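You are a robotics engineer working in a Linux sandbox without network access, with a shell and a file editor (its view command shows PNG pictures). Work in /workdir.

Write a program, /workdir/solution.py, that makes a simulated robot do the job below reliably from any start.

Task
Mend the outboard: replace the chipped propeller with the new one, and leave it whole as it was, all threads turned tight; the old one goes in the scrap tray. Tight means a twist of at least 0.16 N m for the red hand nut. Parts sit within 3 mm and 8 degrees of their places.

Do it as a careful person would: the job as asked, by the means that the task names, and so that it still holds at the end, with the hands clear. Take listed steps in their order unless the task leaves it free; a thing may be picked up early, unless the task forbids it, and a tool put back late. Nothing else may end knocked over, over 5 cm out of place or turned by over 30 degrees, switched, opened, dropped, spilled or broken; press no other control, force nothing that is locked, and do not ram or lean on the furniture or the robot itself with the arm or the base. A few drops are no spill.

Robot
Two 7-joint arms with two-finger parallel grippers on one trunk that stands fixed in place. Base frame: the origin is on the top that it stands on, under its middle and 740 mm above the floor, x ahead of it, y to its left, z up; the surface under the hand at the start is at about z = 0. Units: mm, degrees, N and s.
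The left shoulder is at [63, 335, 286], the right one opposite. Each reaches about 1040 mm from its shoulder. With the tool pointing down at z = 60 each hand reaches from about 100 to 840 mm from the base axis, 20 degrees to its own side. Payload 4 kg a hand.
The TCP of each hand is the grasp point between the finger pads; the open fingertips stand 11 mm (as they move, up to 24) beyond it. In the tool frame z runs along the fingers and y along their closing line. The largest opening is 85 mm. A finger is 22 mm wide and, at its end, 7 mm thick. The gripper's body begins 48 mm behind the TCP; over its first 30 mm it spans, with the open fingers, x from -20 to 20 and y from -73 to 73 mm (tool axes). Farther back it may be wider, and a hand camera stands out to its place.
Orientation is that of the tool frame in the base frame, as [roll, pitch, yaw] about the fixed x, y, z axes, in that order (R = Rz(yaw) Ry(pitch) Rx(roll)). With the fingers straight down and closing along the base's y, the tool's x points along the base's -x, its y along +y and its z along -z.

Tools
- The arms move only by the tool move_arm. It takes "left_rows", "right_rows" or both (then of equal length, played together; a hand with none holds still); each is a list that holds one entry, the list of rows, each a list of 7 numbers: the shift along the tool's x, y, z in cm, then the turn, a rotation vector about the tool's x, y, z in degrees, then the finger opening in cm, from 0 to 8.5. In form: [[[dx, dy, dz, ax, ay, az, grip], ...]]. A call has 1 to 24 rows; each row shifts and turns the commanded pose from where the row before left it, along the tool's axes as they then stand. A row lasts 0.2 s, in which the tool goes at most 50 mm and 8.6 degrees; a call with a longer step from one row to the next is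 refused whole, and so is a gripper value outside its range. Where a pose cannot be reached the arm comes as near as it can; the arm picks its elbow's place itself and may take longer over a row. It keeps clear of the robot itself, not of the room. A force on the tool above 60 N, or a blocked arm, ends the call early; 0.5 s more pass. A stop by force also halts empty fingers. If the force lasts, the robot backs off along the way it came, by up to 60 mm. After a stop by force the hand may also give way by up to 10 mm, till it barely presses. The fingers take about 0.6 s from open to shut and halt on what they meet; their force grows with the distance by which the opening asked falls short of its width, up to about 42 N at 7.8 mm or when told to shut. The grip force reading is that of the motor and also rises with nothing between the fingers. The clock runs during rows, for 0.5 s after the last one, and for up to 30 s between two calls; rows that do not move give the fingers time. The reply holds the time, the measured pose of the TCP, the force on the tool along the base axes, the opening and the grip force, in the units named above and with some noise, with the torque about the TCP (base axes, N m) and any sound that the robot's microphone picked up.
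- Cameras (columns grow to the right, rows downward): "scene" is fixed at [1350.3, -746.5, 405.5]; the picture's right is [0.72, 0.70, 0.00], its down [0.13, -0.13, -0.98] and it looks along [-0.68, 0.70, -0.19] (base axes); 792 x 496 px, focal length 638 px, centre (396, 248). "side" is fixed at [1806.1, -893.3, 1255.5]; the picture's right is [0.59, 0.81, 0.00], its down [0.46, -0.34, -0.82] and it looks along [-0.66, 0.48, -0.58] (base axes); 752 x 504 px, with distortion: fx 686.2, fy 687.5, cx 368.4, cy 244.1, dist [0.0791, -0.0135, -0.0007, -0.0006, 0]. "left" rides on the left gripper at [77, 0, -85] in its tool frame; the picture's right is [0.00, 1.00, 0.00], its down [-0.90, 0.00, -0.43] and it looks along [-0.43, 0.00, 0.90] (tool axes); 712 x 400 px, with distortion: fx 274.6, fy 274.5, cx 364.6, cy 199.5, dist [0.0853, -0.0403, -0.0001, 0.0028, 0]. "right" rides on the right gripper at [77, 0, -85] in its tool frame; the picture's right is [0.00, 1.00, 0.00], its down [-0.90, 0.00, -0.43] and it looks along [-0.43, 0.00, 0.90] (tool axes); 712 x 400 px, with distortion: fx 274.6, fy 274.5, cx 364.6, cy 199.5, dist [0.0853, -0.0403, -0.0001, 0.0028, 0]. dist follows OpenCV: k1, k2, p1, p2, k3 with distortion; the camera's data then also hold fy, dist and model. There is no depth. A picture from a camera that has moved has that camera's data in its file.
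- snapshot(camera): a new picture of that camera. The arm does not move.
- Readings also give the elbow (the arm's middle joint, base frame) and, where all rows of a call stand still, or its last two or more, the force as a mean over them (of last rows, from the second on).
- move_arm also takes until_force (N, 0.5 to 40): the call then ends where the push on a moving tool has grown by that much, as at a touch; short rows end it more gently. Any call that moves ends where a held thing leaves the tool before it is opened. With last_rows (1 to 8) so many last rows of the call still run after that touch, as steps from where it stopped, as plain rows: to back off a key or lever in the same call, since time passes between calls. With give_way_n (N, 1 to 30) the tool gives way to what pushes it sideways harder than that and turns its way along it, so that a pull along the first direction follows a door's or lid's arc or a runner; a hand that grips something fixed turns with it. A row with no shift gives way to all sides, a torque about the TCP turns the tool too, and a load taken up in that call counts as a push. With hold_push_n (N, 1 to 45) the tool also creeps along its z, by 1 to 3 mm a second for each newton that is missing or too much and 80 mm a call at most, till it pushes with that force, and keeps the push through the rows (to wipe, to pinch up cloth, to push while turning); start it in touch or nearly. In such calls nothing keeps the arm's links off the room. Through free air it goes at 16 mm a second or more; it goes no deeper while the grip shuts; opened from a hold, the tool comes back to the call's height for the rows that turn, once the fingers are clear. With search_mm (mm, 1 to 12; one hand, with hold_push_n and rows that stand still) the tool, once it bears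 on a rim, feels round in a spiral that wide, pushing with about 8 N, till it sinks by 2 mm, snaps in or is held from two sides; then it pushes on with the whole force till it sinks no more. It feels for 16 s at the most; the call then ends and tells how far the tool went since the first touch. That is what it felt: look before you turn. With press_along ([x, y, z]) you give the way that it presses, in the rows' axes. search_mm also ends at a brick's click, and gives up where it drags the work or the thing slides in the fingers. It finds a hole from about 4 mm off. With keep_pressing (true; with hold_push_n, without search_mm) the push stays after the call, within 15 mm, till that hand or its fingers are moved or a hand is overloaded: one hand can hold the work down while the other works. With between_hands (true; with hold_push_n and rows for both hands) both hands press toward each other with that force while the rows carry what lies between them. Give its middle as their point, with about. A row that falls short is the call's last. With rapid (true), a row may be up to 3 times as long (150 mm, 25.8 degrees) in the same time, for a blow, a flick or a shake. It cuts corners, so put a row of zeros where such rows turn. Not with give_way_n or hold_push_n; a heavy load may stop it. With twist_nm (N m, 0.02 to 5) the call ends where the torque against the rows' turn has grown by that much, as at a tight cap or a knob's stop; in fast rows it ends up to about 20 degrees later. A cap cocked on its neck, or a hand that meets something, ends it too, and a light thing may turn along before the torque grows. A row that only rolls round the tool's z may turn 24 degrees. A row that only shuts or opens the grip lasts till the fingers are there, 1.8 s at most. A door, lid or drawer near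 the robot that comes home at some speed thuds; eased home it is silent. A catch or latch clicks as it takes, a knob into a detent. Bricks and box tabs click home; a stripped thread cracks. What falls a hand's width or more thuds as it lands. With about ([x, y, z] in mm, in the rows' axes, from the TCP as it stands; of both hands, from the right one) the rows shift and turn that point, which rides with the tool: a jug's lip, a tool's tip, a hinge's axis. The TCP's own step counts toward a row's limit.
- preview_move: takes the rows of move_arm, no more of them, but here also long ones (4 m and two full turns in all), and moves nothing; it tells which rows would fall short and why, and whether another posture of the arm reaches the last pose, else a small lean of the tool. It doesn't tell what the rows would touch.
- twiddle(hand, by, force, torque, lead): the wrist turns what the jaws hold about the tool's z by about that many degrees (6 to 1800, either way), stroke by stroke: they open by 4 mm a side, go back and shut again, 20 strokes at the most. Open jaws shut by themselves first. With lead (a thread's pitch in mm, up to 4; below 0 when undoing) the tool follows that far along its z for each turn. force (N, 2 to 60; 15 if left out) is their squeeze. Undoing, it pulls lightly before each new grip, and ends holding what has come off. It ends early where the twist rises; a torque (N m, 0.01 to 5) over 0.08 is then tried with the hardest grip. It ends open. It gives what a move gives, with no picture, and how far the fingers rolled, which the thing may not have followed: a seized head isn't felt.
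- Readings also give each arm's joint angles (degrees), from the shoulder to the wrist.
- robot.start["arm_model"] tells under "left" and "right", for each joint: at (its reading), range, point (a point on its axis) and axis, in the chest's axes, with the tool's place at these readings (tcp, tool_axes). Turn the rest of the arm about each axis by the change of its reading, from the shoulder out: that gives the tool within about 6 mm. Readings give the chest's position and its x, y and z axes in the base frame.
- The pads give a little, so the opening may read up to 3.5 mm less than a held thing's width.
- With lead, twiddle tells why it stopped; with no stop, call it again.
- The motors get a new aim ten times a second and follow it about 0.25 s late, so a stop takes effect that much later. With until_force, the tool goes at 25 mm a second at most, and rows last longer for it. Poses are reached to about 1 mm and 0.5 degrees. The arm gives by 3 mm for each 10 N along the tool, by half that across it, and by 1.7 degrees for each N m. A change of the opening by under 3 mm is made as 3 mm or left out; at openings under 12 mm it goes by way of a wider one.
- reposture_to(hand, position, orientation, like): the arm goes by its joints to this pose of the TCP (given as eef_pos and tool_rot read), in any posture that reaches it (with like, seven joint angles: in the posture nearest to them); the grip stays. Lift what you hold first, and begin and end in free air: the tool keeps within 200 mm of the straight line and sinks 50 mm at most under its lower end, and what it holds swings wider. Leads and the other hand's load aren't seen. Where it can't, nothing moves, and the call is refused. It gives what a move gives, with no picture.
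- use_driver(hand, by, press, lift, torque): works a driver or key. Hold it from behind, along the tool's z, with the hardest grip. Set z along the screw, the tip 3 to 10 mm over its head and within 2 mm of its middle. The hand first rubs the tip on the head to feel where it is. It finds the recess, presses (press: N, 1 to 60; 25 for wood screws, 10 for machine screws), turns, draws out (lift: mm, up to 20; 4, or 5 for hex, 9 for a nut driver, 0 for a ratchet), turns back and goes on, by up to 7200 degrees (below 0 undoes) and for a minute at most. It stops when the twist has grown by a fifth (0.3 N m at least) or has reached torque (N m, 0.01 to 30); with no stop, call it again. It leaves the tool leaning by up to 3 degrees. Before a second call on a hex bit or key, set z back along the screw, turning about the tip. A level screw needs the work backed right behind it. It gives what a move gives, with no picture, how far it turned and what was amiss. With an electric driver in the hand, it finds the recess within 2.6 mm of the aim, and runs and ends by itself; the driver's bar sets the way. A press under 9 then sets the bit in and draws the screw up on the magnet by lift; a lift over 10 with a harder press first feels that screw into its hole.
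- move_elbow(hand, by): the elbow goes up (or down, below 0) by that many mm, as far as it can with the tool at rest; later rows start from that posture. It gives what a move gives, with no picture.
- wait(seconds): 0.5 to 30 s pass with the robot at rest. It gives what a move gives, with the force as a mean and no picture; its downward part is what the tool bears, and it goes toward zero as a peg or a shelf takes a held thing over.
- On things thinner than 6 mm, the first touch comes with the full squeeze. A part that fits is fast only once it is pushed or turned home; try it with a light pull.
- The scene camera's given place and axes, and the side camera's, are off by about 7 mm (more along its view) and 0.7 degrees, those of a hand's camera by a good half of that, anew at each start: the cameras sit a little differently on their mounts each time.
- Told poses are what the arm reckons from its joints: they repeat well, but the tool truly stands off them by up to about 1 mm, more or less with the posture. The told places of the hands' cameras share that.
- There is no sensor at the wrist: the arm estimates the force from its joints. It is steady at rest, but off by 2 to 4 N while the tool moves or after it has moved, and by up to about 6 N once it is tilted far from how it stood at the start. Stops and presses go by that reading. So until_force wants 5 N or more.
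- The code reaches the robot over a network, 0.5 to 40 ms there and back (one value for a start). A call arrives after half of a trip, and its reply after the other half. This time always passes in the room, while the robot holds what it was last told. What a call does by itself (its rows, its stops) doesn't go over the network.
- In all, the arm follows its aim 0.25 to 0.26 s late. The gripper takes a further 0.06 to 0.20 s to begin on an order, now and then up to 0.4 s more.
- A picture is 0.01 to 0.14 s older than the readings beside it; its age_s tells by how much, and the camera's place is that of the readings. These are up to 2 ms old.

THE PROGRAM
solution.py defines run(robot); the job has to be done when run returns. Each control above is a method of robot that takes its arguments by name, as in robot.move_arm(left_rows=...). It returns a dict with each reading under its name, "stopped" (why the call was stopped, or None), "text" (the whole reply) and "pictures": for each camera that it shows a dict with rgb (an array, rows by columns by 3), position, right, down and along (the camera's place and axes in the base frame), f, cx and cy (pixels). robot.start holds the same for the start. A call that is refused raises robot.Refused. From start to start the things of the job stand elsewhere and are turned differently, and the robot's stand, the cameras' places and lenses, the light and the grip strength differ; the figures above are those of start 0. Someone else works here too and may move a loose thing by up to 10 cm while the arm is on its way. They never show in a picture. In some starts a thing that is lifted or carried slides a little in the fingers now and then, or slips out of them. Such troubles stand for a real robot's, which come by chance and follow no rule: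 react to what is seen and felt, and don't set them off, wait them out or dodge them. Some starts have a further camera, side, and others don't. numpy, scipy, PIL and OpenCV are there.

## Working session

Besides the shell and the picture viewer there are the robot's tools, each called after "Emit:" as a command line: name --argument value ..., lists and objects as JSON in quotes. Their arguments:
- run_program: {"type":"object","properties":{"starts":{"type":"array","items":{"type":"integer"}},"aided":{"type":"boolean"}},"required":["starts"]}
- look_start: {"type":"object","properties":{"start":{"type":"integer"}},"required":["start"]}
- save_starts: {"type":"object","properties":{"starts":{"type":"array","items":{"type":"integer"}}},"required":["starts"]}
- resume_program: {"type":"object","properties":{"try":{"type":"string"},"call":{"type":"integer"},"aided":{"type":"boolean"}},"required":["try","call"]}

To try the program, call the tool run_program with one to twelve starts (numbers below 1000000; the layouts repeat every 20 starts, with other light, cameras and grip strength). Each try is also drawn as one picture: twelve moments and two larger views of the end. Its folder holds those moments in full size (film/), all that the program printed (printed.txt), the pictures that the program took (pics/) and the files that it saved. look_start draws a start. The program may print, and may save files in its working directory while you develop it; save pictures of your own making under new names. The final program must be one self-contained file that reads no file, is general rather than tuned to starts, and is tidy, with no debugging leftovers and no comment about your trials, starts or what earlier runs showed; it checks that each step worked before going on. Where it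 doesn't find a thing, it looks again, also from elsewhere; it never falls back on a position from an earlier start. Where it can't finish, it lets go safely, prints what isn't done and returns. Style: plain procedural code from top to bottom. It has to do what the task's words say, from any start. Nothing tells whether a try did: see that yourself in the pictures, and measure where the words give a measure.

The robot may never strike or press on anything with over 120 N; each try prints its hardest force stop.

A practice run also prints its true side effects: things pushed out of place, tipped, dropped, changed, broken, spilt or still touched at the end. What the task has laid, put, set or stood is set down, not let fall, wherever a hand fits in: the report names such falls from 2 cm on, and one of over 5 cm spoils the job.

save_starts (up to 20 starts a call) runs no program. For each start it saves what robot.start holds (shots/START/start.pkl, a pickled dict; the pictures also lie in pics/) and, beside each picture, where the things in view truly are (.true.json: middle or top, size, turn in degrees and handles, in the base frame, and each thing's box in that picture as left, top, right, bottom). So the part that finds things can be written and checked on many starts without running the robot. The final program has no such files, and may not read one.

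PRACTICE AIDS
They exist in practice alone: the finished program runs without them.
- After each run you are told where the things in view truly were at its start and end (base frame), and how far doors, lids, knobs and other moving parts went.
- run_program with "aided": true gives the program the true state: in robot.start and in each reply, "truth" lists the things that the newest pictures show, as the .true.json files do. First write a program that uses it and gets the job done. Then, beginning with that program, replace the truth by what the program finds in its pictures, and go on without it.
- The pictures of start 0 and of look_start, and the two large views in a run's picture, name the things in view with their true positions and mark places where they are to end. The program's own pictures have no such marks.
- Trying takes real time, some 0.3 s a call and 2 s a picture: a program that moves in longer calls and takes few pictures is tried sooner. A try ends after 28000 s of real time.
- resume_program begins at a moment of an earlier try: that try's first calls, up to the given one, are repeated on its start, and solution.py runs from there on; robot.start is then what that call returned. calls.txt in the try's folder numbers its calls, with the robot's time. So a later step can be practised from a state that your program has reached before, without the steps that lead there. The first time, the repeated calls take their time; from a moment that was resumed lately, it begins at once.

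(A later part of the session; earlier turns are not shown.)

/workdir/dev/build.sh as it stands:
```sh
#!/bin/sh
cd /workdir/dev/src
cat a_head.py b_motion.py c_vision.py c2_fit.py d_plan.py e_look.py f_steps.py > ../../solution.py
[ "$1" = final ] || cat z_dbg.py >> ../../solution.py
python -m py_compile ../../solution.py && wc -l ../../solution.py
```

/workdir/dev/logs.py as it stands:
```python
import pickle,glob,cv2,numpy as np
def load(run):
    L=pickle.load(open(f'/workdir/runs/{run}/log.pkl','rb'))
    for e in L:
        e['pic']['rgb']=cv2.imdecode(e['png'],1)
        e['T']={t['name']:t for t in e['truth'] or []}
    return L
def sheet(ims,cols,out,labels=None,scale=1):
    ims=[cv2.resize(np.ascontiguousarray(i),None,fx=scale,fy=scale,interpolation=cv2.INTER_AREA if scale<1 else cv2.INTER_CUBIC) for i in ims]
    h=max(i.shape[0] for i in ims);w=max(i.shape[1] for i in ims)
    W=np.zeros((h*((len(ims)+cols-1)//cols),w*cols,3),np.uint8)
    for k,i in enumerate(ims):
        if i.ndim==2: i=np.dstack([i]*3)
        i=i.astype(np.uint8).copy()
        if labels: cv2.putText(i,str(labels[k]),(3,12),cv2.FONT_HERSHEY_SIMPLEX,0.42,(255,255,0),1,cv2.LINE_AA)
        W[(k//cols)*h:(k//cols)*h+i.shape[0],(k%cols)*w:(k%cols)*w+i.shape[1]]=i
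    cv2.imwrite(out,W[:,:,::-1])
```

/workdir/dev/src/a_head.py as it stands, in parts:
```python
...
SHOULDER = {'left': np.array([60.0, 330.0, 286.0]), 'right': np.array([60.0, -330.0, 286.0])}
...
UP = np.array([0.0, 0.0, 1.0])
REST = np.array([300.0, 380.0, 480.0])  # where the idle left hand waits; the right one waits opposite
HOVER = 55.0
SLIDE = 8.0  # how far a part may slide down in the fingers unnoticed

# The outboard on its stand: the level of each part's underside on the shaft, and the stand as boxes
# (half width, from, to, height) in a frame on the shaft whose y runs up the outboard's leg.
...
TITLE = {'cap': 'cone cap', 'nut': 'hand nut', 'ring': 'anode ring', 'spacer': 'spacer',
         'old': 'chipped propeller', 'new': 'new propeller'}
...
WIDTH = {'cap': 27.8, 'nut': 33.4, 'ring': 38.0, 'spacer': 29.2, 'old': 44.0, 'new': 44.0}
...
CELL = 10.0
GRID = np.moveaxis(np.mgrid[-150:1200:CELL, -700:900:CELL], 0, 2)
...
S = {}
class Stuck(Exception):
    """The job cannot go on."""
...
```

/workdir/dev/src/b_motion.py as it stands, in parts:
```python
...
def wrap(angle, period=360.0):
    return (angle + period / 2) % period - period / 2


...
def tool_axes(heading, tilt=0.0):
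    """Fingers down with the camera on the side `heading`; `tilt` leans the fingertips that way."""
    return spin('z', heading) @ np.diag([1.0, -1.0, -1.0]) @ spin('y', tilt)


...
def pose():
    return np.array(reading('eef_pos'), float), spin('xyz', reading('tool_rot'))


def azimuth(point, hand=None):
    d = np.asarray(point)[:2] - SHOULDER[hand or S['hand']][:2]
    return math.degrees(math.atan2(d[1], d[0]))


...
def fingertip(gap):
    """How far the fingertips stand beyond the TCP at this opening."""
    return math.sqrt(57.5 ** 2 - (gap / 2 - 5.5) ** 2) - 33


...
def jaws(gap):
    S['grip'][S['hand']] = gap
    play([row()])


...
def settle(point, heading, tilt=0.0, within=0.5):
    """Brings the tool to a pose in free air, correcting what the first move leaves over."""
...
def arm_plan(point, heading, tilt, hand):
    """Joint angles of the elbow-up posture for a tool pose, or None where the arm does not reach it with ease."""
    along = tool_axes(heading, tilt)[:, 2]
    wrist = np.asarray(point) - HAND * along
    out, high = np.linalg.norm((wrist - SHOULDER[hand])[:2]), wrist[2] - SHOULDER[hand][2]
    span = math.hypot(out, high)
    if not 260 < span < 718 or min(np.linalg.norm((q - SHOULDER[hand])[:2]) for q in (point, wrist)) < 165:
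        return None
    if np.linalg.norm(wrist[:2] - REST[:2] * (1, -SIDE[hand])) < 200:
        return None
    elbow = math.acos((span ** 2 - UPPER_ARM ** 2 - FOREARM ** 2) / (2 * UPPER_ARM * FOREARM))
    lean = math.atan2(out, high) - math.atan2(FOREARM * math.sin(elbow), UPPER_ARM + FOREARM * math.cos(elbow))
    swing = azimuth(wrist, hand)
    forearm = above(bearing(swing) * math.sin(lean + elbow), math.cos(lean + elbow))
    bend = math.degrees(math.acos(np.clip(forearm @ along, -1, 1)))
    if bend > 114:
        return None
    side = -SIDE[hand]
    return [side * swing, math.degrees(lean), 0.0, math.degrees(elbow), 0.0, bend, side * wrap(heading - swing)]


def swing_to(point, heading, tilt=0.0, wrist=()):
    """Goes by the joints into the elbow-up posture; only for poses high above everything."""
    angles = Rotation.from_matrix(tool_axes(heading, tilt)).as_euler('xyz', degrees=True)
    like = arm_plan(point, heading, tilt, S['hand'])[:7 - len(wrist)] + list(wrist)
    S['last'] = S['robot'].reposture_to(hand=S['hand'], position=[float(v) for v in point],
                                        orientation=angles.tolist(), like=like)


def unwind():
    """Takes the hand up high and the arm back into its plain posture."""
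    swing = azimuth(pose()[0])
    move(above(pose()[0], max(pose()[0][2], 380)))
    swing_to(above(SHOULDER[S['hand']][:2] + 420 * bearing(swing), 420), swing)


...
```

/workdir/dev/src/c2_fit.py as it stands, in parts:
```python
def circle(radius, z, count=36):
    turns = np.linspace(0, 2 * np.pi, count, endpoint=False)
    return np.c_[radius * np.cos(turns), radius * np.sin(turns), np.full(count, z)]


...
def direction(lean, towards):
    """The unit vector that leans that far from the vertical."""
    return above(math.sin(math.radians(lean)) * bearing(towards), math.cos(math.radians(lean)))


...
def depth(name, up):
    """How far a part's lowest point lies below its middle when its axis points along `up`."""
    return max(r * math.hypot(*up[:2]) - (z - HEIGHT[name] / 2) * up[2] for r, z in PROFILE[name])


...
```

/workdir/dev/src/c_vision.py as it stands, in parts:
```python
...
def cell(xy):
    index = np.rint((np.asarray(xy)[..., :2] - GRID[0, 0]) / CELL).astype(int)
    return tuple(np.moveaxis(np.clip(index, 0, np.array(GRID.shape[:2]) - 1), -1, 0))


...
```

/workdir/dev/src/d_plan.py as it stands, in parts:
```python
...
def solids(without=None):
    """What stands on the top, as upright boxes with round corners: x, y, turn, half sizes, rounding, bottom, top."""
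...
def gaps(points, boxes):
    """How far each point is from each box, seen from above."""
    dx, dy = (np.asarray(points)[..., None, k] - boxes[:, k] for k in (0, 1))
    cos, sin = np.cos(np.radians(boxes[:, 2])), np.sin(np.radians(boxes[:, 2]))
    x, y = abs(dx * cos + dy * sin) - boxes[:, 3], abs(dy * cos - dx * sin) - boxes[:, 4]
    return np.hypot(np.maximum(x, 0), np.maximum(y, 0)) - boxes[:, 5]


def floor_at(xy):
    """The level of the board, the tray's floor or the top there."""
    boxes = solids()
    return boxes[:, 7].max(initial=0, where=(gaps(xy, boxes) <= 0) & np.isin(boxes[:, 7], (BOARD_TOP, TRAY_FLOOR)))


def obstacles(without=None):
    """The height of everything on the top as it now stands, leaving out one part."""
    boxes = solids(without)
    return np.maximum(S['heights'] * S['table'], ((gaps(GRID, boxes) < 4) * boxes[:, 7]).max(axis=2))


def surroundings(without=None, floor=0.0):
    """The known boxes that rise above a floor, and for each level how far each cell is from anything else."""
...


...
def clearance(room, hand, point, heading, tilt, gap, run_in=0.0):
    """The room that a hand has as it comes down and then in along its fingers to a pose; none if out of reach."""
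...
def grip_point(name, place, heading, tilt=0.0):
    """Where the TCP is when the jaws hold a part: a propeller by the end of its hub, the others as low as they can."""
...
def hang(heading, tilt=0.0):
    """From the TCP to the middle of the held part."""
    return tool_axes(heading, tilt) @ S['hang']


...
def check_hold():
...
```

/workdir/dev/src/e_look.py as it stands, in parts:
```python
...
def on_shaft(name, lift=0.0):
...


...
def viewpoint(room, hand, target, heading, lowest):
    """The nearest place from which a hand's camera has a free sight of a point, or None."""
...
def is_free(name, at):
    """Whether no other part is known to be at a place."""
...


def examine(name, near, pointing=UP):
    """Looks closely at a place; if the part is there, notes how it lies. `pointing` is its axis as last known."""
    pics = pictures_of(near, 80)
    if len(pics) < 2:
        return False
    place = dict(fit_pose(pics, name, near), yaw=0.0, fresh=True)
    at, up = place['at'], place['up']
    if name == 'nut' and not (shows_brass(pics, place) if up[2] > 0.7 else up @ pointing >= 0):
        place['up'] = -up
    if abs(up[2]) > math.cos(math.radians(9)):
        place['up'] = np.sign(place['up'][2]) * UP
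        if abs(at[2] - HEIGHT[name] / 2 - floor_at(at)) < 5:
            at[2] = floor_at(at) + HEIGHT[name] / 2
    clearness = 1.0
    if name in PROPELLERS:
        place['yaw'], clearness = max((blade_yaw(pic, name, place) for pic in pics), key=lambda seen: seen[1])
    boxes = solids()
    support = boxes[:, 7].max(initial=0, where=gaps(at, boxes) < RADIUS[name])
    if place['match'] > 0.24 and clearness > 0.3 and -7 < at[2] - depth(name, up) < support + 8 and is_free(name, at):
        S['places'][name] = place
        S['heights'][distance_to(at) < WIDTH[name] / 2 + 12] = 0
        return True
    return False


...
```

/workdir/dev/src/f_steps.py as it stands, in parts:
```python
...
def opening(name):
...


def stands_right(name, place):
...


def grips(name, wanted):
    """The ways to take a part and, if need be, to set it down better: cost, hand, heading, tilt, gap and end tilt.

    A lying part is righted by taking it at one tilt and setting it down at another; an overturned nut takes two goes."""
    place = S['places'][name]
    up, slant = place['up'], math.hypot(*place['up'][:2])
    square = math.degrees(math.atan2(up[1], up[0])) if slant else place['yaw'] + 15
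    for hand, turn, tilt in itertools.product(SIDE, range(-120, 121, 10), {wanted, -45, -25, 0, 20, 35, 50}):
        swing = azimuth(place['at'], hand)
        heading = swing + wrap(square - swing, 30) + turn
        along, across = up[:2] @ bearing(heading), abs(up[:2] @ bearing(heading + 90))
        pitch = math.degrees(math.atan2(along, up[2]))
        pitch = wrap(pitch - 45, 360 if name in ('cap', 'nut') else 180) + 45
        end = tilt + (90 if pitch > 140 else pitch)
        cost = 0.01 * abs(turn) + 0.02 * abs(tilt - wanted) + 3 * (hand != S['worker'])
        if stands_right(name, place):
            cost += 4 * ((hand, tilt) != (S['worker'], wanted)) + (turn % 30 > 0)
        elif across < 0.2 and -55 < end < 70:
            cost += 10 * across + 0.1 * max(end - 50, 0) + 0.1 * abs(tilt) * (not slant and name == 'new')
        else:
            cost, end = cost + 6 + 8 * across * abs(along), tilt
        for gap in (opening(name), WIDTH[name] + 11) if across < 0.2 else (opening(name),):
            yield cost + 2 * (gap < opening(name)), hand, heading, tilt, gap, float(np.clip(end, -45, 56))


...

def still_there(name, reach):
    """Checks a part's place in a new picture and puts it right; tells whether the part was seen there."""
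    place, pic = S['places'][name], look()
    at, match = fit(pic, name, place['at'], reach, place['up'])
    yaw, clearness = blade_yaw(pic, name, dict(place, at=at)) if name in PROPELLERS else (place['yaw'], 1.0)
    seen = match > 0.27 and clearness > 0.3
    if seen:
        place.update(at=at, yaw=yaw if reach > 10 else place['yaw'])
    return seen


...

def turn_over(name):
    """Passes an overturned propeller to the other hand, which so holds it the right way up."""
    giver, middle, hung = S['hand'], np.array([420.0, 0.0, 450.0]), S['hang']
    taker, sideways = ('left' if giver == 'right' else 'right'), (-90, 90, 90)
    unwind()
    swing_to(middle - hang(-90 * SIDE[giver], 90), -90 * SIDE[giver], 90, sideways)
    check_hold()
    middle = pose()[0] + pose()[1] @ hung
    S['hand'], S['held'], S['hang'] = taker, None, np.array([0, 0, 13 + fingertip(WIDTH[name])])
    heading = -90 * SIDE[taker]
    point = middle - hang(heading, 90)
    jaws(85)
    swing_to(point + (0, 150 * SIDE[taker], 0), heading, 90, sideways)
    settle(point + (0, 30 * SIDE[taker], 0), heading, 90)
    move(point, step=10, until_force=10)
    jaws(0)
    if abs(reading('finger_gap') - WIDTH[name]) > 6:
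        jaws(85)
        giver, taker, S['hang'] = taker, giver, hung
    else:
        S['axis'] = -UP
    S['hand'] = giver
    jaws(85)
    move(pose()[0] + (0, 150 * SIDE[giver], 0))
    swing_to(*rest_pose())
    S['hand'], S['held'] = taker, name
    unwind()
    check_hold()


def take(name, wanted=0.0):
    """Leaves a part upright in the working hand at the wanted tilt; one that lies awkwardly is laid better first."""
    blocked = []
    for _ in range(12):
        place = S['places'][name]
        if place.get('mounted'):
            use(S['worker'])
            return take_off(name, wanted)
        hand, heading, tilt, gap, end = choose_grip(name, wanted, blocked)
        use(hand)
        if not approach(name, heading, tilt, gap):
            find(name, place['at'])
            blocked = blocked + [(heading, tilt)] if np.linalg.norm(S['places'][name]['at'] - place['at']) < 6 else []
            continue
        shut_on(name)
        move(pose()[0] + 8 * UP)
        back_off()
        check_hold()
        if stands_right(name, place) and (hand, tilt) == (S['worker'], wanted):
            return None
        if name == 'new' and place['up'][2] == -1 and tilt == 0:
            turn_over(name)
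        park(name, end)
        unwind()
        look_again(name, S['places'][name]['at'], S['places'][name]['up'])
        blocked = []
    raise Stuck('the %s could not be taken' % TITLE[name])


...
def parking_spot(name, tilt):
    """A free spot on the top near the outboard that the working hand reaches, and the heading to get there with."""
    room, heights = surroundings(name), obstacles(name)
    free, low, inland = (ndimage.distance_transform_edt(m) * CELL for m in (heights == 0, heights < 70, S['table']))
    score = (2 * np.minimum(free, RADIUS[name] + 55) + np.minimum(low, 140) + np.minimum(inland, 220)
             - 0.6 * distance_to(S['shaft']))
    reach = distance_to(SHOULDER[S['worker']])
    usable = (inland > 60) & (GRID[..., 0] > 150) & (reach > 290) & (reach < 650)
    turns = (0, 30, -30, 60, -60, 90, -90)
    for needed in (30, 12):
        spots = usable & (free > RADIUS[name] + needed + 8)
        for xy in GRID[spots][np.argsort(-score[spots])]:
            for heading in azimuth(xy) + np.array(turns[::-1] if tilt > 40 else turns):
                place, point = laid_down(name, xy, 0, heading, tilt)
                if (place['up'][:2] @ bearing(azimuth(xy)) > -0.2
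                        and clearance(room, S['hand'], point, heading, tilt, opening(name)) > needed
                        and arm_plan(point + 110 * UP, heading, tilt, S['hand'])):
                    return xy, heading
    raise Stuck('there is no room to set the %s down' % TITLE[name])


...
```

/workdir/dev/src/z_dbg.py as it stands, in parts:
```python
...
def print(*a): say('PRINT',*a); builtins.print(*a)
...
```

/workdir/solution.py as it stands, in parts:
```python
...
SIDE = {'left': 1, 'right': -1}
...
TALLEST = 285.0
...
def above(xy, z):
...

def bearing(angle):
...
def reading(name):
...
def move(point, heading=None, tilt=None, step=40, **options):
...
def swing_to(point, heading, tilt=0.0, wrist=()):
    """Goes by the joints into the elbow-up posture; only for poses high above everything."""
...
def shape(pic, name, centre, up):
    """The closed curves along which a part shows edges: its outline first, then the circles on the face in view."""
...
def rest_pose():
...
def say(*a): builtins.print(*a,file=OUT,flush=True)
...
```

```bash
cd /workdir; tail -12 runs/027_start60/log.txt | cut -c1-250; grep -n "turn_over" -A8 runs/027_start67/log.txt | cut -c1-250 | head -24; grep -n "turn_over" -A12 runs/027_start60/log.txt | cut -c1-250 | head -14
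cat > dev/off.py <<'EOF'
import sys,glob,time,pickle; sys.path.insert(0,'/workdir/dev')
from logs import *
exec(''.join(open(f'/workdir/dev/src/{n}.py').read() for n in('a_head','b_motion','c_vision','c2_fit','d_plan','e_look','f_steps')))
np.set_printoptions(precision=1,suppress=True,linewidth=200)
def state(run):
    S.clear(); S.update(pickle.load(open(f'/workdir/runs/{run}/state.pkl','rb')))
def mapimg(marks=(),scale=5):
    h=obstacles(); im=np.dstack([np.clip(60+h*1.5,0,255)*(h>0)]*3).astype(np.uint8); im[(h==0)&S['table']]=(30,50,80)
    im=cv2.resize(im[::-1,::-1],None,fx=scale,fy=scale,interpolation=cv2.INTER_NEAREST)
    def px(xy): return (int((GRID[0,-1,1]+5-xy[1])/CELL*scale),int((GRID[-1,0,0]+5-xy[0])/CELL*scale))
    for s in SHOULDER.values(): cv2.circle(im,px(s),20,(0,200,0),1)
    for xy,c,r in marks: cv2.circle(im,px(xy),r,c,-1)
    return im
EOF
cat > dev/t17.py <<'EOF'
exec(open('/workdir/dev/off.py').read())
ims=[]
for r,n in (('027_start60','spacer'),('027_start64','cap')):
    state(r); print(S['places'][n],S['shaft'],S['stand_yaw'],S['tray'])
    ims.append(mapimg([(S['places'][n]['at'],(255,0,0),4)],4))
sheet(ims,2,'dev/m.png')
EOF
python dev/t17.py
```

```text
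1145.8    < travel([729.5, 151.7, 106.8] -107.97) = None | l [729.1,151.7,106.3] [-108,0] F[0.9,0.5,2.8] Tz0.12 gap84.9 j[11,66,-17,33,16,82,88] 
1145.8    < fit_pose((pic pic pic) spacer [609.5, 151.7, 26.8]) = {at=[625.3, 155.6, 15.9] up=[-0.9, -0.0, 0.4] match=0.29} |  T[799.0,180.0,15.0] y-103.0 t90
1145.8   < examine(spacer [609.5, 151.7, 26.8]) = True |  T[799.0,180.0,15.0] y-103.0 t90
1145.8  < find(spacer [558.6, 18.0, 265.8]) = None | l [729.1,151.7,106.3] [-108,0] F[0.9,0.5,2.8] Tz0.12 gap84.9 j[11,66,-17,33,16,82,88] T[799.0,180.0,15.0] y-103.0 t90
1145.8 < recover(spacer) = None | l [729.1,151.7,106.3] [-108,0] F[0.9,0.5,2.8] Tz0.12 gap84.9 j[11,66,-17,33,16,82,88] T[799.0,180.0,15.0] y-103.0 t90
1145.8 > mount(spacer)
1145.8  < choose_grip(spacer 0.00 ()) = EXC Stuck no hand gets at the spacer |  T[799.0,180.0,15.0] y-103.0 t90
1145.8 < mount(spacer) = EXC Stuck no hand gets at the spacer | l [729.1,151.7,106.3] [-108,0] F[0.9,0.5,2.8] Tz0.12 gap84.9 j[11,66,-17,33,16,82,88] T[799.0,180.0,15.0] y-103.0 t90
PRINT Stopped: no hand gets at the spacer
PRINT Not done: put on the spacer; put on the anode ring; align the new propeller; screw on the hand nut; press on the cone cap
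1155.9      call530 move_arm {} STOP: ['left hand out of reach, approached as far as the arm can: row 4 (row 4: joint 4 at its end (1 is at the shoulder); short by 14.0 mm and 0.0 degrees)'] l [728.2,151.6,228.7] [-108,0] F[0.3,-0.8,1.7] Tz-0.09 gap8
1165.3 < travel([300.0, 380.0, 480.0] 90.00) = None | l [299.4,379.6,479.6] [90,0] F[1.4,0.2,1.4] Tz-0.08 gap84.9 j[8,-9,15,82,2,106,-82] 
189: 526.8  > turn_over(new)
190- 530.3    < swing_to([388.6, -68.4, 420.0] 38.52) = None | r [389.1,-68.7,419.6] [38,0] F[-0.6,-2.0,-3.5] Tz-0.04 gap44.9 j[38,15,0,68,0,97,0] T[389.0,-69.0,381.0] y32.0 t180
191- 530.3   < unwind() = None | r [389.1,-68.7,419.6] [38,0] F[-0.6,-2.0,-3.5] Tz-0.04 gap44.9 j[38,15,0,68,0,97,0] T[389.0,-69.0,381.0] y32.0 t180
192- 530.3   < swing_to([420.0, -37.8, 450.3] 90 90 (-90 90 90)) = EXC Refused it found no way there; nothing moved | r [389.1,-68.7,419.6] [38,0] F[-0.6,-2.0,-3.5] Tz-0.04 gap44.9 j[38,15,0,68,0,97,0] T[389.0,-69.0,381.0] y32.0 t180
193: 530.3  < turn_over(new) = EXC Refused it found no way there; nothing moved | r [389.1,-68.7,419.6] [38,0] F[-0.6,-2.0,-3.5] Tz-0.04 gap44.9 j[38,15,0,68,0,97,0] T[389.0,-69.0,381.0] y32.0 t180
194- 530.3 < mount(new) = EXC Refused it found no way there; nothing moved | r [389.1,-68.7,419.6] [38,0] F[-0.6,-2.0,-3.5] Tz-0.04 gap44.9 j[38,15,0,68,0,97,0] T[389.0,-69.0,381.0] y32.0 t180
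195-PRINT Stopped: it found no way there; nothing moved
196-PRINT Not done: put on the new propeller; put on the spacer; put on the anode ring; align the new propeller; screw on the hand nut; press on the cone cap
197- 530.3  < parking_spot(new 0) = ([360.0, -70.0] 40.91) |  T[389.0,-69.0,381.0] y32.0 t180
198- 532.9  < travel([360.2, -69.8, 173.8] 40.91 0) = None | r [360.7,-69.6,174.1] [41,0] F[-0.9,-1.3,-2.3] Tz0.05 gap44.9 j[39,21,-3,107,2,51,-1] T[361.0,-70.0,136.0] y34.0 t179
199- 538.0  < lower(63.80) = 0.80 | r [360.6,-69.3,64.6] [41,0] F[-0.9,-1.2,-3.0] Tz-0.02 gap44.9 j[39,33,-3,115,2,32,-2] T[361.0,-70.0,26.0] y35.0 t180
200- 540.3  < release(new {at=[360.0, -70.0, 26.0] up=[-0.0, -0.0, -1.0] yaw=55.91}) = None | r [360.0,-69.3,119.9] [41,0] F[-1.3,-0.5,-2.1] Tz-0.08 gap68.0 j[38,26,-3,112,2,42,-2] T[361.0,-70.0,26.0] y35.0 t180
201- 540.3 < park(new) = None | r [360.0,-69.3,119.9] [41,0] F[-1.3,-0.5,-2.1] Tz-0.08 gap68.0 j[38,26,-3,112,2,42,-2] T[361.0,-70.0,26.0] y35.0 t180
333: 858.1  > turn_over(new)
334- 861.5    < swing_to([334.5, -12.2, 420.0] 49.18) = None | r [335.0,-12.0,419.7] [49,0] F[0.4,0.3,-4.4] Tz0.04 gap44.7 j[48,15,-1,68,0,97,0] T[334.0,-13.0,381.0] y45.0 t180
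335- 861.5   < unwind() = None | r [335.0,-12.0,419.7] [49,0] F[0.4,0.3,-4.4] Tz0.04 gap44.7 j[48,15,-1,68,0,97,0] T[334.0,-13.0,381.0] y45.0 t180
336- 869.3   < swing_to([420.0, -38.3, 450.3] 90 90 (-90 90 90)) = None | r [419.9,-38.4,449.6] [90,90] F[-0.3,-0.5,-5.0] Tz-0.18 gap44.7 j[-36,28,-45,116,-80,73,136] T[420.0,18.0,454.0] y-1.0 t90
337- 881.1   < swing_to([419.8, 185.0, 449.4] -90 90 (-90 90 90)) = None | l [420.3,184.6,449.6] [-90,90] F[0.8,1.5,0.3] Tz0.04 gap85.2 j[-53,30,-40,109,-65,90,131] 
338- 903.0   < swing_to([300.0, -380.0, 480.0] -90.00) = None | r [299.9,-379.8,480.0] [-90,0] F[-0.1,1.3,-1.6] Tz-0.13 gap85.2 j[-15,-8,-2,82,0,106,-78] 
339- 912.4    < swing_to([385.0, 63.9, 420.0] -39.31) = None | l [384.9,63.9,420.2] [-39,0] F[-0.5,-0.6,1.5] Tz-0.06 gap44.7 j[38,15,-2,68,0,97,0] T[384.0,64.0,384.0] y-35.0 t1
340- 912.4   < unwind() = None | l [384.9,63.9,420.2] [-39,0] F[-0.5,-0.6,1.5] Tz-0.06 gap44.7 j[38,15,-2,68,0,97,0] T[384.0,64.0,384.0] y-35.0 t1
341: 912.4  < turn_over(new) = None | l [384.9,63.9,420.2] [-39,0] F[-0.5,-0.6,1.5] Tz-0.06 gap44.7 j[38,15,-2,68,0,97,0] T[384.0,64.0,384.0] y-35.0 t1
342- 912.4   < parking_spot(new 0.00) = ([450.0, -180.0] -52.59) |  T[384.0,64.0,384.0] y-35.0 t1
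343- 916.4      call428 move_arm {} STOP: ['heard: thud'] l [441.0,-110.7,236.4] [-49,0] F[0.7,-0.9,2.0] Tz-0.02 gap84.9 j[47,41,-4,60,3,79,-2] T[406.0,-160.0,26.0] y-23.0 t0
344- 916.4 DROP new l [441.0,-110.7,236.4] [-49,0] F[0.7,-0.9,2.0] Tz-0.02 gap84.9 j[47,41,-4,60,3,79,-2] dshaft 178
345- 916.4   < travel([450.0, -180.0, 171.1] -52.59 0.00) = EXC Lost  | l [441.0,-110.7,236.4] [-49,0] F[0.7,-0.9,2.0] Tz-0.02 gap84.9 j[47,41,-4,60,3,79,-2] T[406.0,-160.0,26.0] y-23.0 t0
346- 916.4  < park(new 0.00) = EXC Lost  | l [441.0,-110.7,236.4] [-49,0] F[0.7,-0.9,2.0] Tz-0.02 gap84.9 j[47,41,-4,60,3,79,-2] T[406.0,-160.0,26.0] y-23.0 t0
{'at': array([625.3, 155.6,  15.9]), 'up': array([-0.9, -0. ,  0.4]), 'match': np.float32(0.29344395), 'yaw': 0.0, 'fresh': True} [550.2  30.3] 0.0 (array([823.5, -55.6]), np.float64(58.49681160667506))
{'at': array([156.4, 448.7,  12.6]), 'up': array([ 0.1, -0.9, -0.4]), 'match': np.float32(0.547508), 'yaw': 0.0, 'fresh': True} [230.6 250.4] 269.0 (array([230.2,   2.7]), np.float64(86.18593713795158))
```

View /workdir/dev/m.png

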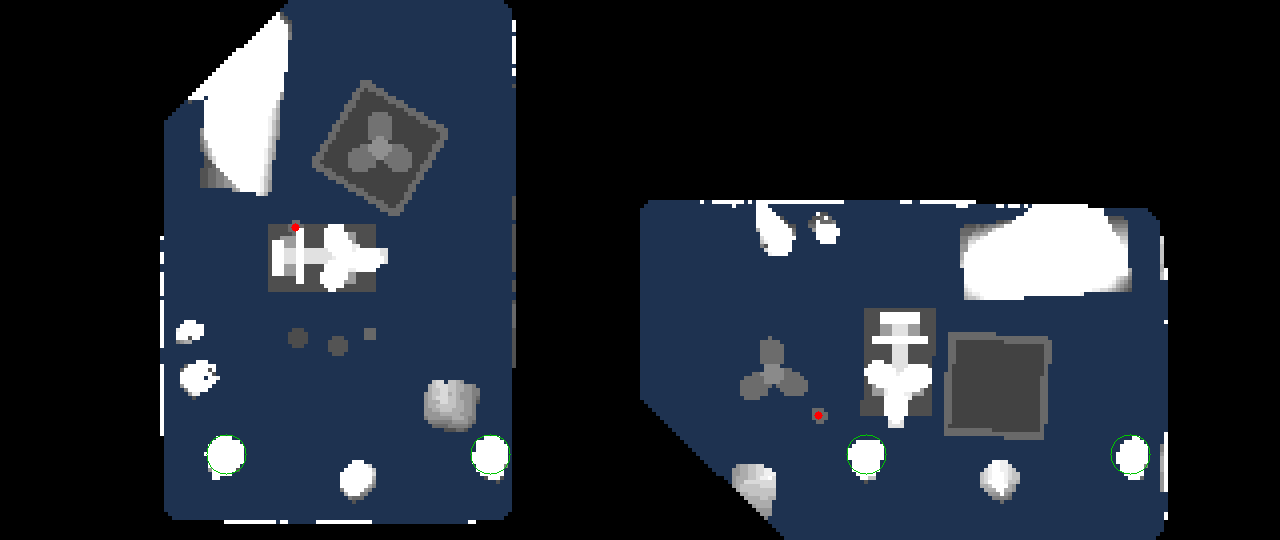

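```bash
cd /workdir; cat > dev/src/x8.py <<'EOF'

def _run(robot):
    S.clear()
    S.update(robot=robot, last=robot.start, hand='right', held=None, heard=[], places={},
             grip={hand: 85.0 for hand in SIDE}, mount={hand: np.zeros(6) for hand in SIDE},
             heights=np.full(GRID.shape[:2], TALLEST))
    for S['hand'] in SIDE:
        swing_to(*rest_pose())
    for x,z in ((420,450),(480,420)):
      for S['hand'] in SIDE:
        side=SIDE[S['hand']]
        for sw in (0,-50*side):
            swing_to(above(SHOULDER[S['hand']][:2] + 420 * bearing(sw), 420), sw)
            r=move(np.array([x, 300*side, z]), 90*side, 0); say('a',r,state())
            r=move(np.array([x, 150*side, z]), 90*side, -90); say('b',r,state(),reading('elbow'))
            r=move(np.array([x, 35*side, z])); say('c',r,state(),reading('elbow'))
            r=move(np.array([x, 150*side, z])); say('d',r,state())
            r=move(np.array([x, 300*side, z]), 90*side, 0); say('e',r,state())
        swing_to(*rest_pose())
EOF
sh dev/build.sh; cat dev/src/x8.py >> solution.py
```

```text
1448 ../../solution.py
```

Emit:
run_program --starts '[67]' --aided true

```text
start 67: the program ran to its end; ended at 175 s after 54 calls; force stops 0; side effects: none; picture: runs/028_start67/film.png
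truly, at the start (base frame, mm): new propeller middle [405.0, -59.0, 26.0], turned -166.0 degrees; brass spacer middle [600.0, -20.0, 176.0], turned 0.0 degrees; zinc anode ring middle [600.0, -20.0, 188.0], turned 0.0 degrees; red hand nut middle [600.0, -20.0, 201.0], turned 0.0 degrees; black cone cap middle [600.0, -20.0, 225.0], turned 0.0 degrees; chipped propeller middle [604.0, -34.0, 144.0], turned 0.0 degrees; scrap tray top [880.0, -99.0, 4.0], turned 20.0 degrees; gear oil bottle middle [420.0, 360.0, 96.0], turned 0.0 degrees; marine grease tub middle [300.0, 340.0, 40.0], turned 0.0 degrees
truly, at the end (base frame, mm): new propeller middle [405.0, -59.0, 26.0], turned -166.0 degrees; brass spacer middle [600.0, -20.0, 176.0], turned 0.0 degrees; zinc anode ring middle [600.0, -20.0, 188.0], turned 0.0 degrees; red hand nut middle [600.0, -20.0, 201.0], turned 0.0 degrees; black cone cap middle [600.0, -20.0, 225.0], turned 0.0 degrees; chipped propeller middle [604.0, -34.0, 144.0], turned 0.0 degrees; scrap tray top [880.0, -99.0, 4.0], turned 20.0 degrees; gear oil bottle middle [420.0, 360.0, 96.0], turned 0.0 degrees; marine grease tub middle [300.0, 340.0, 40.0], turned 0.0 degrees
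```

```bash
cd /workdir; grep -v swing_to runs/028_start67/log.txt | cut -c1-200
```

```text
a None l [419.5,301.2,450.1] [90,0] F[1.7,-1.3,1.1] Tz-0.19 gap85.2 j[10,7,6,73,-1,100,-93]
b None l [419.6,149.6,449.1] [90,-90] F[2.0,-0.8,-1.6] Tz-0.41 gap85.2 j[-12,23,10,113,-76,108,-42] [219.0, 369.9, 674.2]
c None l [420.5,34.7,450.8] [90,-90] F[1.6,-1.4,-0.9] Tz-0.31 gap85.2 j[0,20,4,117,-88,93,-43] [206.3, 335.2, 680.0]
d None l [419.4,150.8,450.0] [90,-90] F[0.4,-1.0,-0.8] Tz-0.26 gap85.2 j[-13,22,9,113,-76,107,-42]
e None l [420.4,299.9,449.5] [90,0] F[1.8,-2.2,0.6] Tz-0.09 gap85.2 j[10,7,7,73,-1,100,-93]
a None l [420.9,299.8,449.5] [90,0] F[-0.6,-0.2,-0.4] Tz-0.1 gap85.2 j[26,7,26,73,-3,100,-91]
b None l [419.3,149.7,449.7] [90,-90] F[1.8,0.5,-2.2] Tz-0.49 gap85.2 j[-5,23,20,114,-78,112,-40] [227.1, 349.8, 672.1]
c None l [420.4,35.3,449.6] [90,-90] F[-0.3,-1.3,-2.3] Tz-0.11 gap85.2 j[5,20,10,117,-89,95,-43] [208.0, 323.0, 679.8]
d None l [419.0,149.9,450.5] [90,-90] F[1.9,-1.6,0.9] Tz-0.53 gap85.2 j[-9,23,15,113,-77,109,-42]
e None l [421.0,300.2,449.9] [90,0] F[0.1,-1.4,0.0] Tz-0.14 gap85.2 j[15,7,13,73,-2,100,-93]
a None r [420.2,-299.9,450.4] [-90,0] F[0.8,-0.8,-1.6] Tz-0.01 gap85.2 j[10,7,7,73,-1,100,-94]
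b None r [419.5,-150.2,449.9] [-90,-90] F[-3.6,-1.3,-2.9] Tz-0.36 gap85.2 j[-12,23,10,113,-77,108,-41] [220.9, -371.1, 672.9]
c None r [419.6,-34.9,449.4] [-90,-90] F[-2.3,-3.8,-2.6] Tz-0.06 gap85.2 j[0,21,4,117,-89,94,-42] [210.1, -335.1, 678.9]
d None r [420.1,-150.9,449.9] [-90,-90] F[-2.6,-0.8,-2.5] Tz-0.12 gap85.2 j[-13,23,9,113,-77,108,-42]
e None r [420.8,-299.6,451.0] [-90,0] F[0.2,0.1,0.7] Tz0.06 gap85.2 j[10,7,7,72,-1,100,-93]
a None r [420.7,-300.3,450.3] [-90,0] F[-0.2,-0.7,-0.1] Tz-0.05 gap85.2 j[28,7,28,73,-4,100,-90]
b None r [419.3,-150.3,449.7] [-90,-90] F[-3.1,-0.7,-3.0] Tz-0.24 gap85.2 j[-5,23,20,113,-78,112,-41] [226.1, -349.1, 671.9]
c None r [419.7,-34.6,448.8] [-90,-90] F[-2.1,-1.6,-3.2] Tz-0.17 gap85.2 j[5,20,9,117,-89,95,-43] [206.9, -322.9, 680.1]
d None r [418.7,-150.3,450.8] [-90,-90] F[-1.4,0.6,-1.5] Tz0.02 gap85.2 j[-9,22,15,113,-77,109,-42]
e None r [421.3,-299.0,450.1] [-90,0] F[-0.6,0.0,-1.0] Tz-0.02 gap85.2 j[15,7,12,73,-1,100,-93]
a None l [479.9,300.3,419.9] [90,0] F[1.4,-0.2,0.8] Tz-0.18 gap85.2 j[11,15,10,69,-2,96,-91]
b None l [480.9,150.2,420.2] [90,-90] F[0.3,-1.9,-0.6] Tz-0.15 gap85.2 j[-16,31,2,104,-78,102,-43] [268.1, 396.2, 644.9]
c None l [479.0,34.5,420.2] [90,-90] F[2.9,-1.2,0.7] Tz-0.47 gap85.2 j[-5,30,-4,108,-88,90,-42] [266.0, 352.0, 651.9]
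d None l [479.8,150.1,420.0] [90,-90] F[3.4,-0.7,-0.7] Tz-0.56 gap85.2 j[-16,31,2,105,-78,103,-43]
e None l [480.4,300.6,419.8] [90,0] F[-1.1,-0.8,0.9] Tz-0.08 gap85.2 j[12,15,12,68,-3,97,-91]
a None l [479.0,301.0,419.6] [90,0] F[0.1,1.1,0.1] Tz-0.06 gap85.2 j[26,15,32,70,-8,97,-86]
b None l [480.9,149.7,419.3] [90,-90] F[2.5,-0.4,-0.8] Tz-0.48 gap85.2 j[-10,32,11,104,-80,107,-42] [277.0, 372.9, 644.1]
c None l [480.0,34.7,419.5] [90,-90] F[2.1,-0.8,-0.5] Tz-0.43 gap85.2 j[2,29,5,108,-90,94,-43] [267.0, 328.9, 652.2]
d None l [480.0,150.8,420.2] [90,-90] F[2.1,-2.4,0.8] Tz-0.54 gap85.2 j[-11,31,9,105,-79,106,-42]
e None l [480.0,299.0,419.8] [90,0] F[0.4,0.1,0.0] Tz-0.13 gap85.2 j[17,15,19,69,-5,97,-90]
a None r [480.4,-299.7,419.9] [-90,0] F[0.2,-1.8,-0.3] Tz-0.13 gap85.2 j[11,15,10,69,-3,97,-91]
b None r [479.5,-150.3,420.6] [-90,-90] F[-2.1,-1.8,-2.1] Tz-0.03 gap85.2 j[-16,31,2,104,-78,103,-43] [269.1, -395.0, 644.9]
c None r [480.0,-35.0,419.8] [-90,-90] F[-2.0,-1.8,-3.3] Tz-0.08 gap85.2 j[-4,30,-3,108,-88,90,-42] [269.1, -351.9, 651.0]
d None r [480.2,-150.9,420.2] [-90,-90] F[-3.0,-0.9,-3.4] Tz-0.22 gap85.2 j[-17,31,1,104,-78,102,-43]
e None r [480.3,-299.9,420.5] [-90,0] F[0.0,1.3,0.2] Tz-0.09 gap85.2 j[11,15,10,69,-2,97,-91]
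a None r [480.3,-300.6,420.5] [-90,0] F[0.1,0.4,-0.2] Tz0.0 gap85.2 j[25,16,31,69,-8,97,-86]
b None r [479.2,-150.0,419.5] [-90,-90] F[-0.8,-1.3,-1.7] Tz0.1 gap85.2 j[-10,32,10,104,-80,107,-42] [276.9, -374.0, 644.1]
c None r [480.2,-34.6,420.7] [-90,-90] F[-3.4,-2.3,-2.3] Tz-0.29 gap85.2 j[-1,30,1,108,-88,92,-43] [267.9, -339.0, 652.0]
d None r [479.5,-150.3,420.0] [-90,-90] F[-3.0,1.1,-3.0] Tz-0.22 gap85.2 j[-14,31,6,104,-78,104,-43]
e None r [480.2,-299.2,419.8] [-90,0] F[0.7,0.4,-0.8] Tz-0.05 gap85.2 j[14,15,15,69,-4,97,-90]
```

```bash
cd /workdir; cp -r dev/src dev/bak/src_027; python - <<'EOF'
import re
p='dev/src/f_steps.py'; s=open(p).read()
a=s.index('def grips(name, wanted):'); b=s.index('def still_there(')
s=s[:a]+'''def grips(name, place, wanted):
    """The ways to take a part and, if need be, to set it down better: cost, hand, heading, tilt, gap and end tilt.

    A lying part is righted by taking it at one tilt and setting it down at another; an overturned nut takes two
    goes. Any other grip only serves to shift it to where there is room for that."""
    up, slant = place['up'], math.hypot(*place['up'][:2])
    square = math.degrees(math.atan2(up[1], up[0])) if slant else place['yaw'] + 15
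    for hand, turn, tilt in itertools.product(SIDE, range(-120, 121, 10), {wanted, -45, -25, 0, 20, 35, 50}):
        swing = azimuth(place['at'], hand)
        heading = swing + wrap(square - swing, 30) + turn
        along, across = up[:2] @ bearing(heading), abs(up[:2] @ bearing(heading + 90))
        pitch = math.degrees(math.atan2(along, up[2]))
        pitch = wrap(pitch - 45, 360 if name in ('cap', 'nut') else 180) + 45
        end = tilt + (90 if pitch > 140 else pitch)
        cost = 0.01 * abs(turn) + 0.02 * abs(tilt - wanted) + 3 * (hand != S['worker'])
        if stands_right(name, place):
            cost += 4 * ((hand, tilt) != (S['worker'], wanted)) + (turn % 30 > 0)
        elif across < 0.2 and -55 < end < 70:
            cost += 10 * across + 0.1 * max(end - 50, 0) + 0.1 * abs(tilt) * (not slant and name == 'new')
        else:
            cost, end = cost + SHIFTING + 8 * across * abs(along), tilt
        for gap in (opening(name), WIDTH[name] + 11) if across < 0.2 else (opening(name),):
            yield cost + 2 * (gap < opening(name)), hand, heading, tilt, gap, float(np.clip(end, -45, 56))


def choose_grip(name, place, room, wanted=0.0, blocked=(), worst=-np.inf):
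    """The grip with the most room at the least cost, leaving out those in which the hand has met something."""
    best = (worst, None)
    for cost, hand, heading, tilt, gap, end in sorted(grips(name, place, wanted)):
        if 12 - cost <= best[0]:
            break
        if not any(abs(wrap(heading - h)) < 15 and tilt == t for h, t in blocked):
            space = clearance(room, hand, grip_point(name, place, heading, tilt), heading, tilt, gap, HOVER)
            if space > 1 and min(space, 12) - cost > best[0]:
                best = (min(space, 12) - cost, (hand, heading, tilt, gap, end))
    return best[1]


'''+s[b:]
a=s.index('def turn_over(name):'); b=s.index('def take(name')
s=s[:a]+'''def turn_over(name):
    """Passes an overturned propeller to the other hand, which so holds it the right way up."""
    def go(distance, tilt, shift=0):
        side = SIDE[S['hand']]
        move(MEETING + (0, distance * side, 0) - shift, 90 * side, tilt)

    giver, taker, hung = S['hand'], 'left' if S['hand'] == 'right' else 'right', S['hang']
    unwind()
    for S['hand'] in (taker, giver):
        go(300, 0)
        go(150, -90)
    go(0, -90, hang(90 * SIDE[giver], -90))
    check_hold()
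    middle = pose()[0] + pose()[1] @ hung
    S['hand'], S['hang'] = taker, np.array([0, 0, 13 + fingertip(WIDTH[name])])
    point = middle - hang(90 * SIDE[taker], -90)
    jaws(85)
    settle(point + (0, 30 * SIDE[taker], 0), 90 * SIDE[taker], -90)
    move(point, step=10, until_force=10)
    jaws(0)
    if abs(reading('finger_gap') - WIDTH[name]) > 6:
        giver, taker, S['hang'] = taker, giver, hung
    else:
        S['axis'] = -UP
    S['hand'] = giver
    jaws(85)
    for S['hand'] in (giver, taker):
        go(150, -90)
        go(300, 0)
    S['hand'] = giver
    move(*rest_pose())
    S['hand'] = taker
    check_hold()


'''+s[b:]
s=s.replace('''        hand, heading, tilt, gap, end = choose_grip(name, wanted, blocked)
''','''        grip = choose_grip(name, place, surroundings(name, place['at'][2] - depth(name, place['up'])), wanted, blocked)
        if grip is None:
            raise Stuck('no hand gets at the %s' % TITLE[name])
        hand, heading, tilt, gap, end = grip
''')
s=s.replace('''                if (place['up'][:2] @ bearing(azimuth(xy)) > -0.2
                        and clearance(room, S['hand'], point, heading, tilt, opening(name)) > needed
                        and arm_plan(point + 110 * UP, heading, tilt, S['hand'])):
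''','''                if (clearance(room, S['hand'], point, heading, tilt, opening(name)) > needed
                        and arm_plan(point + 110 * UP, heading, tilt, S['hand'])
                        and (stands_right(name, place) or choose_grip(name, place, room, worst=16 - SHIFTING))):
''')
open(p,'w').write(s)
p='dev/src/a_head.py'; s=open(p).read()
s=s.replace("HOVER = 55.0\n","MEETING = np.array([450.0, 0.0, 440.0])  # where one hand passes a thing to the other\nHOVER = 55.0\n")
s=s.replace("SLIDE = 8.0  # how far a part may slide down in the fingers unnoticed\n","SLIDE = 8.0  # how far a part may slide down in the fingers unnoticed\nSHIFTING = 10.0  # the cost, in mm of room for the hand, of a grip that only shifts a lying part\n")
open(p,'w').write(s)
p='dev/src/b_motion.py'; s=open(p).read()
s=s.replace("    if not 260 < span < 718 or min(np.linalg.norm((q - SHOULDER[hand])[:2]) for q in (point, wrist)) < 165:\n","    if not 260 < span < 718 or out < 165 or np.linalg.norm((point - SHOULDER[hand])[:2]) < 110:\n")
s=s.replace('''def swing_to(point, heading, tilt=0.0, wrist=()):
    """Goes by the joints into the elbow-up posture; only for poses high above everything."""
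    angles = Rotation.from_matrix(tool_axes(heading, tilt)).as_euler('xyz', degrees=True)
    like = arm_plan(point, heading, tilt, S['hand'])[:7 - len(wrist)] + list(wrist)
    S['last'] = S['robot'].reposture_to(hand=S['hand'], position=[float(v) for v in point],
                                        orientation=angles.tolist(), like=like)
''','''def swing_to(point, heading):
    """Goes by the joints into the elbow-up posture, fingers down; only for poses high above everything."""
    S['last'] = S['robot'].reposture_to(hand=S['hand'], position=[float(v) for v in point],
                                        orientation=[180.0, 0.0, float(wrap(heading))],
                                        like=arm_plan(point, heading, 0, S['hand']))
''')
open(p,'w').write(s)
p='dev/src/e_look.py'; s=open(p).read()
s=s.replace('''    if place['match'] > 0.24 and clearness > 0.3 and -7 < at[2] - depth(name, up) < support + 8 and is_free(name, at):
''','''    rests = floor_at(at) - 7 < at[2] - depth(name, up) < support + 8
    if place['match'] > 0.24 and clearness > 0.3 and rests and is_free(name, at):
''')
open(p,'w').write(s)
EOF
cat > dev/t18.py <<'EOF'
exec(open('/workdir/dev/off.py').read())
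import multiprocessing as mp
runs=sys.argv[1].split(',')
def job(a):
    r,name,stage=a
    state(r); rng=np.random.default_rng(1)
    S['hand']=S['worker']; S['held']=None
    S['places']={n:on_shaft(n) for n in stage}
    res=[]
    for k in range(N):
        xy=S['shaft']+bearing(rng.uniform(0,360))*330*rng.uniform(0,1)**0.7
        if not S['table'][cell(xy)] or (S['heights']*S['table'])[cell(xy)]>0: continue
        up={'cap':direction(108,rng.uniform(0,360)),'new':UP}.get(name) if name in('cap','new') else (UP if rng.random()<0.75 else direction(90,rng.uniform(0,360)))
        fl=floor_at(xy); b=solids(name); b=b[(b[:,7]>fl+2)&(b[:,6]<50)]
        if gaps(xy,b).min()<WIDTH[name]/2-1: continue
        place={'at':above(xy,fl+depth(name,up)),'up':up,'yaw':0.0}
        room=surroundings(name,fl); g=choose_grip(name,place,room)
        nv=0; room=surroundings()
        for hand in SIDE:
            n=0
            for turn in (90,-90,0,45,-45,120,-120):
                n+=viewpoint(room,hand,place['at'],azimuth(xy,hand)+turn,80) is not None
                if n>1: break
            nv=max(nv,n)
            if n>1: break
        res.append((xy,g is not None,nv>1))
    im=mapimg([(xy,(0,255,0) if g and v else (255,0,0) if v else (255,0,255) if not g else (255,255,0),3) for xy,g,v in res],4)
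    return r,name,len(res),sum(not g for _,g,_ in res),sum(not v for *_,v in res),sum(not(g and v) for _,g,v in res),im[:, 60:-60]
N=int(sys.argv[3])
with mp.Pool() as P: out=P.map(job,[(r,n,['new']) for r in runs for n in sys.argv[2].split(',')])
for o in out: print(o[:6])
sheet([o[6] for o in out],3,'dev/m.png',[o[0]+o[1] for o in out])
EOF
nproc; time python dev/t18.py 027_start60,027_start64,027_start70 cap,ring 150
```

```text
2
('027_start60', 'cap', 109, 8, 0, 8)
('027_start60', 'ring', 97, 2, 0, 2)
('027_start64', 'cap', 102, 9, 0, 9)
('027_start64', 'ring', 93, 9, 0, 9)
('027_start70', 'cap', 99, 9, 0, 9)
('027_start70', 'ring', 98, 5, 0, 5)
real	0m27.511s
user	0m49.543s
sys	0m0.281s
```

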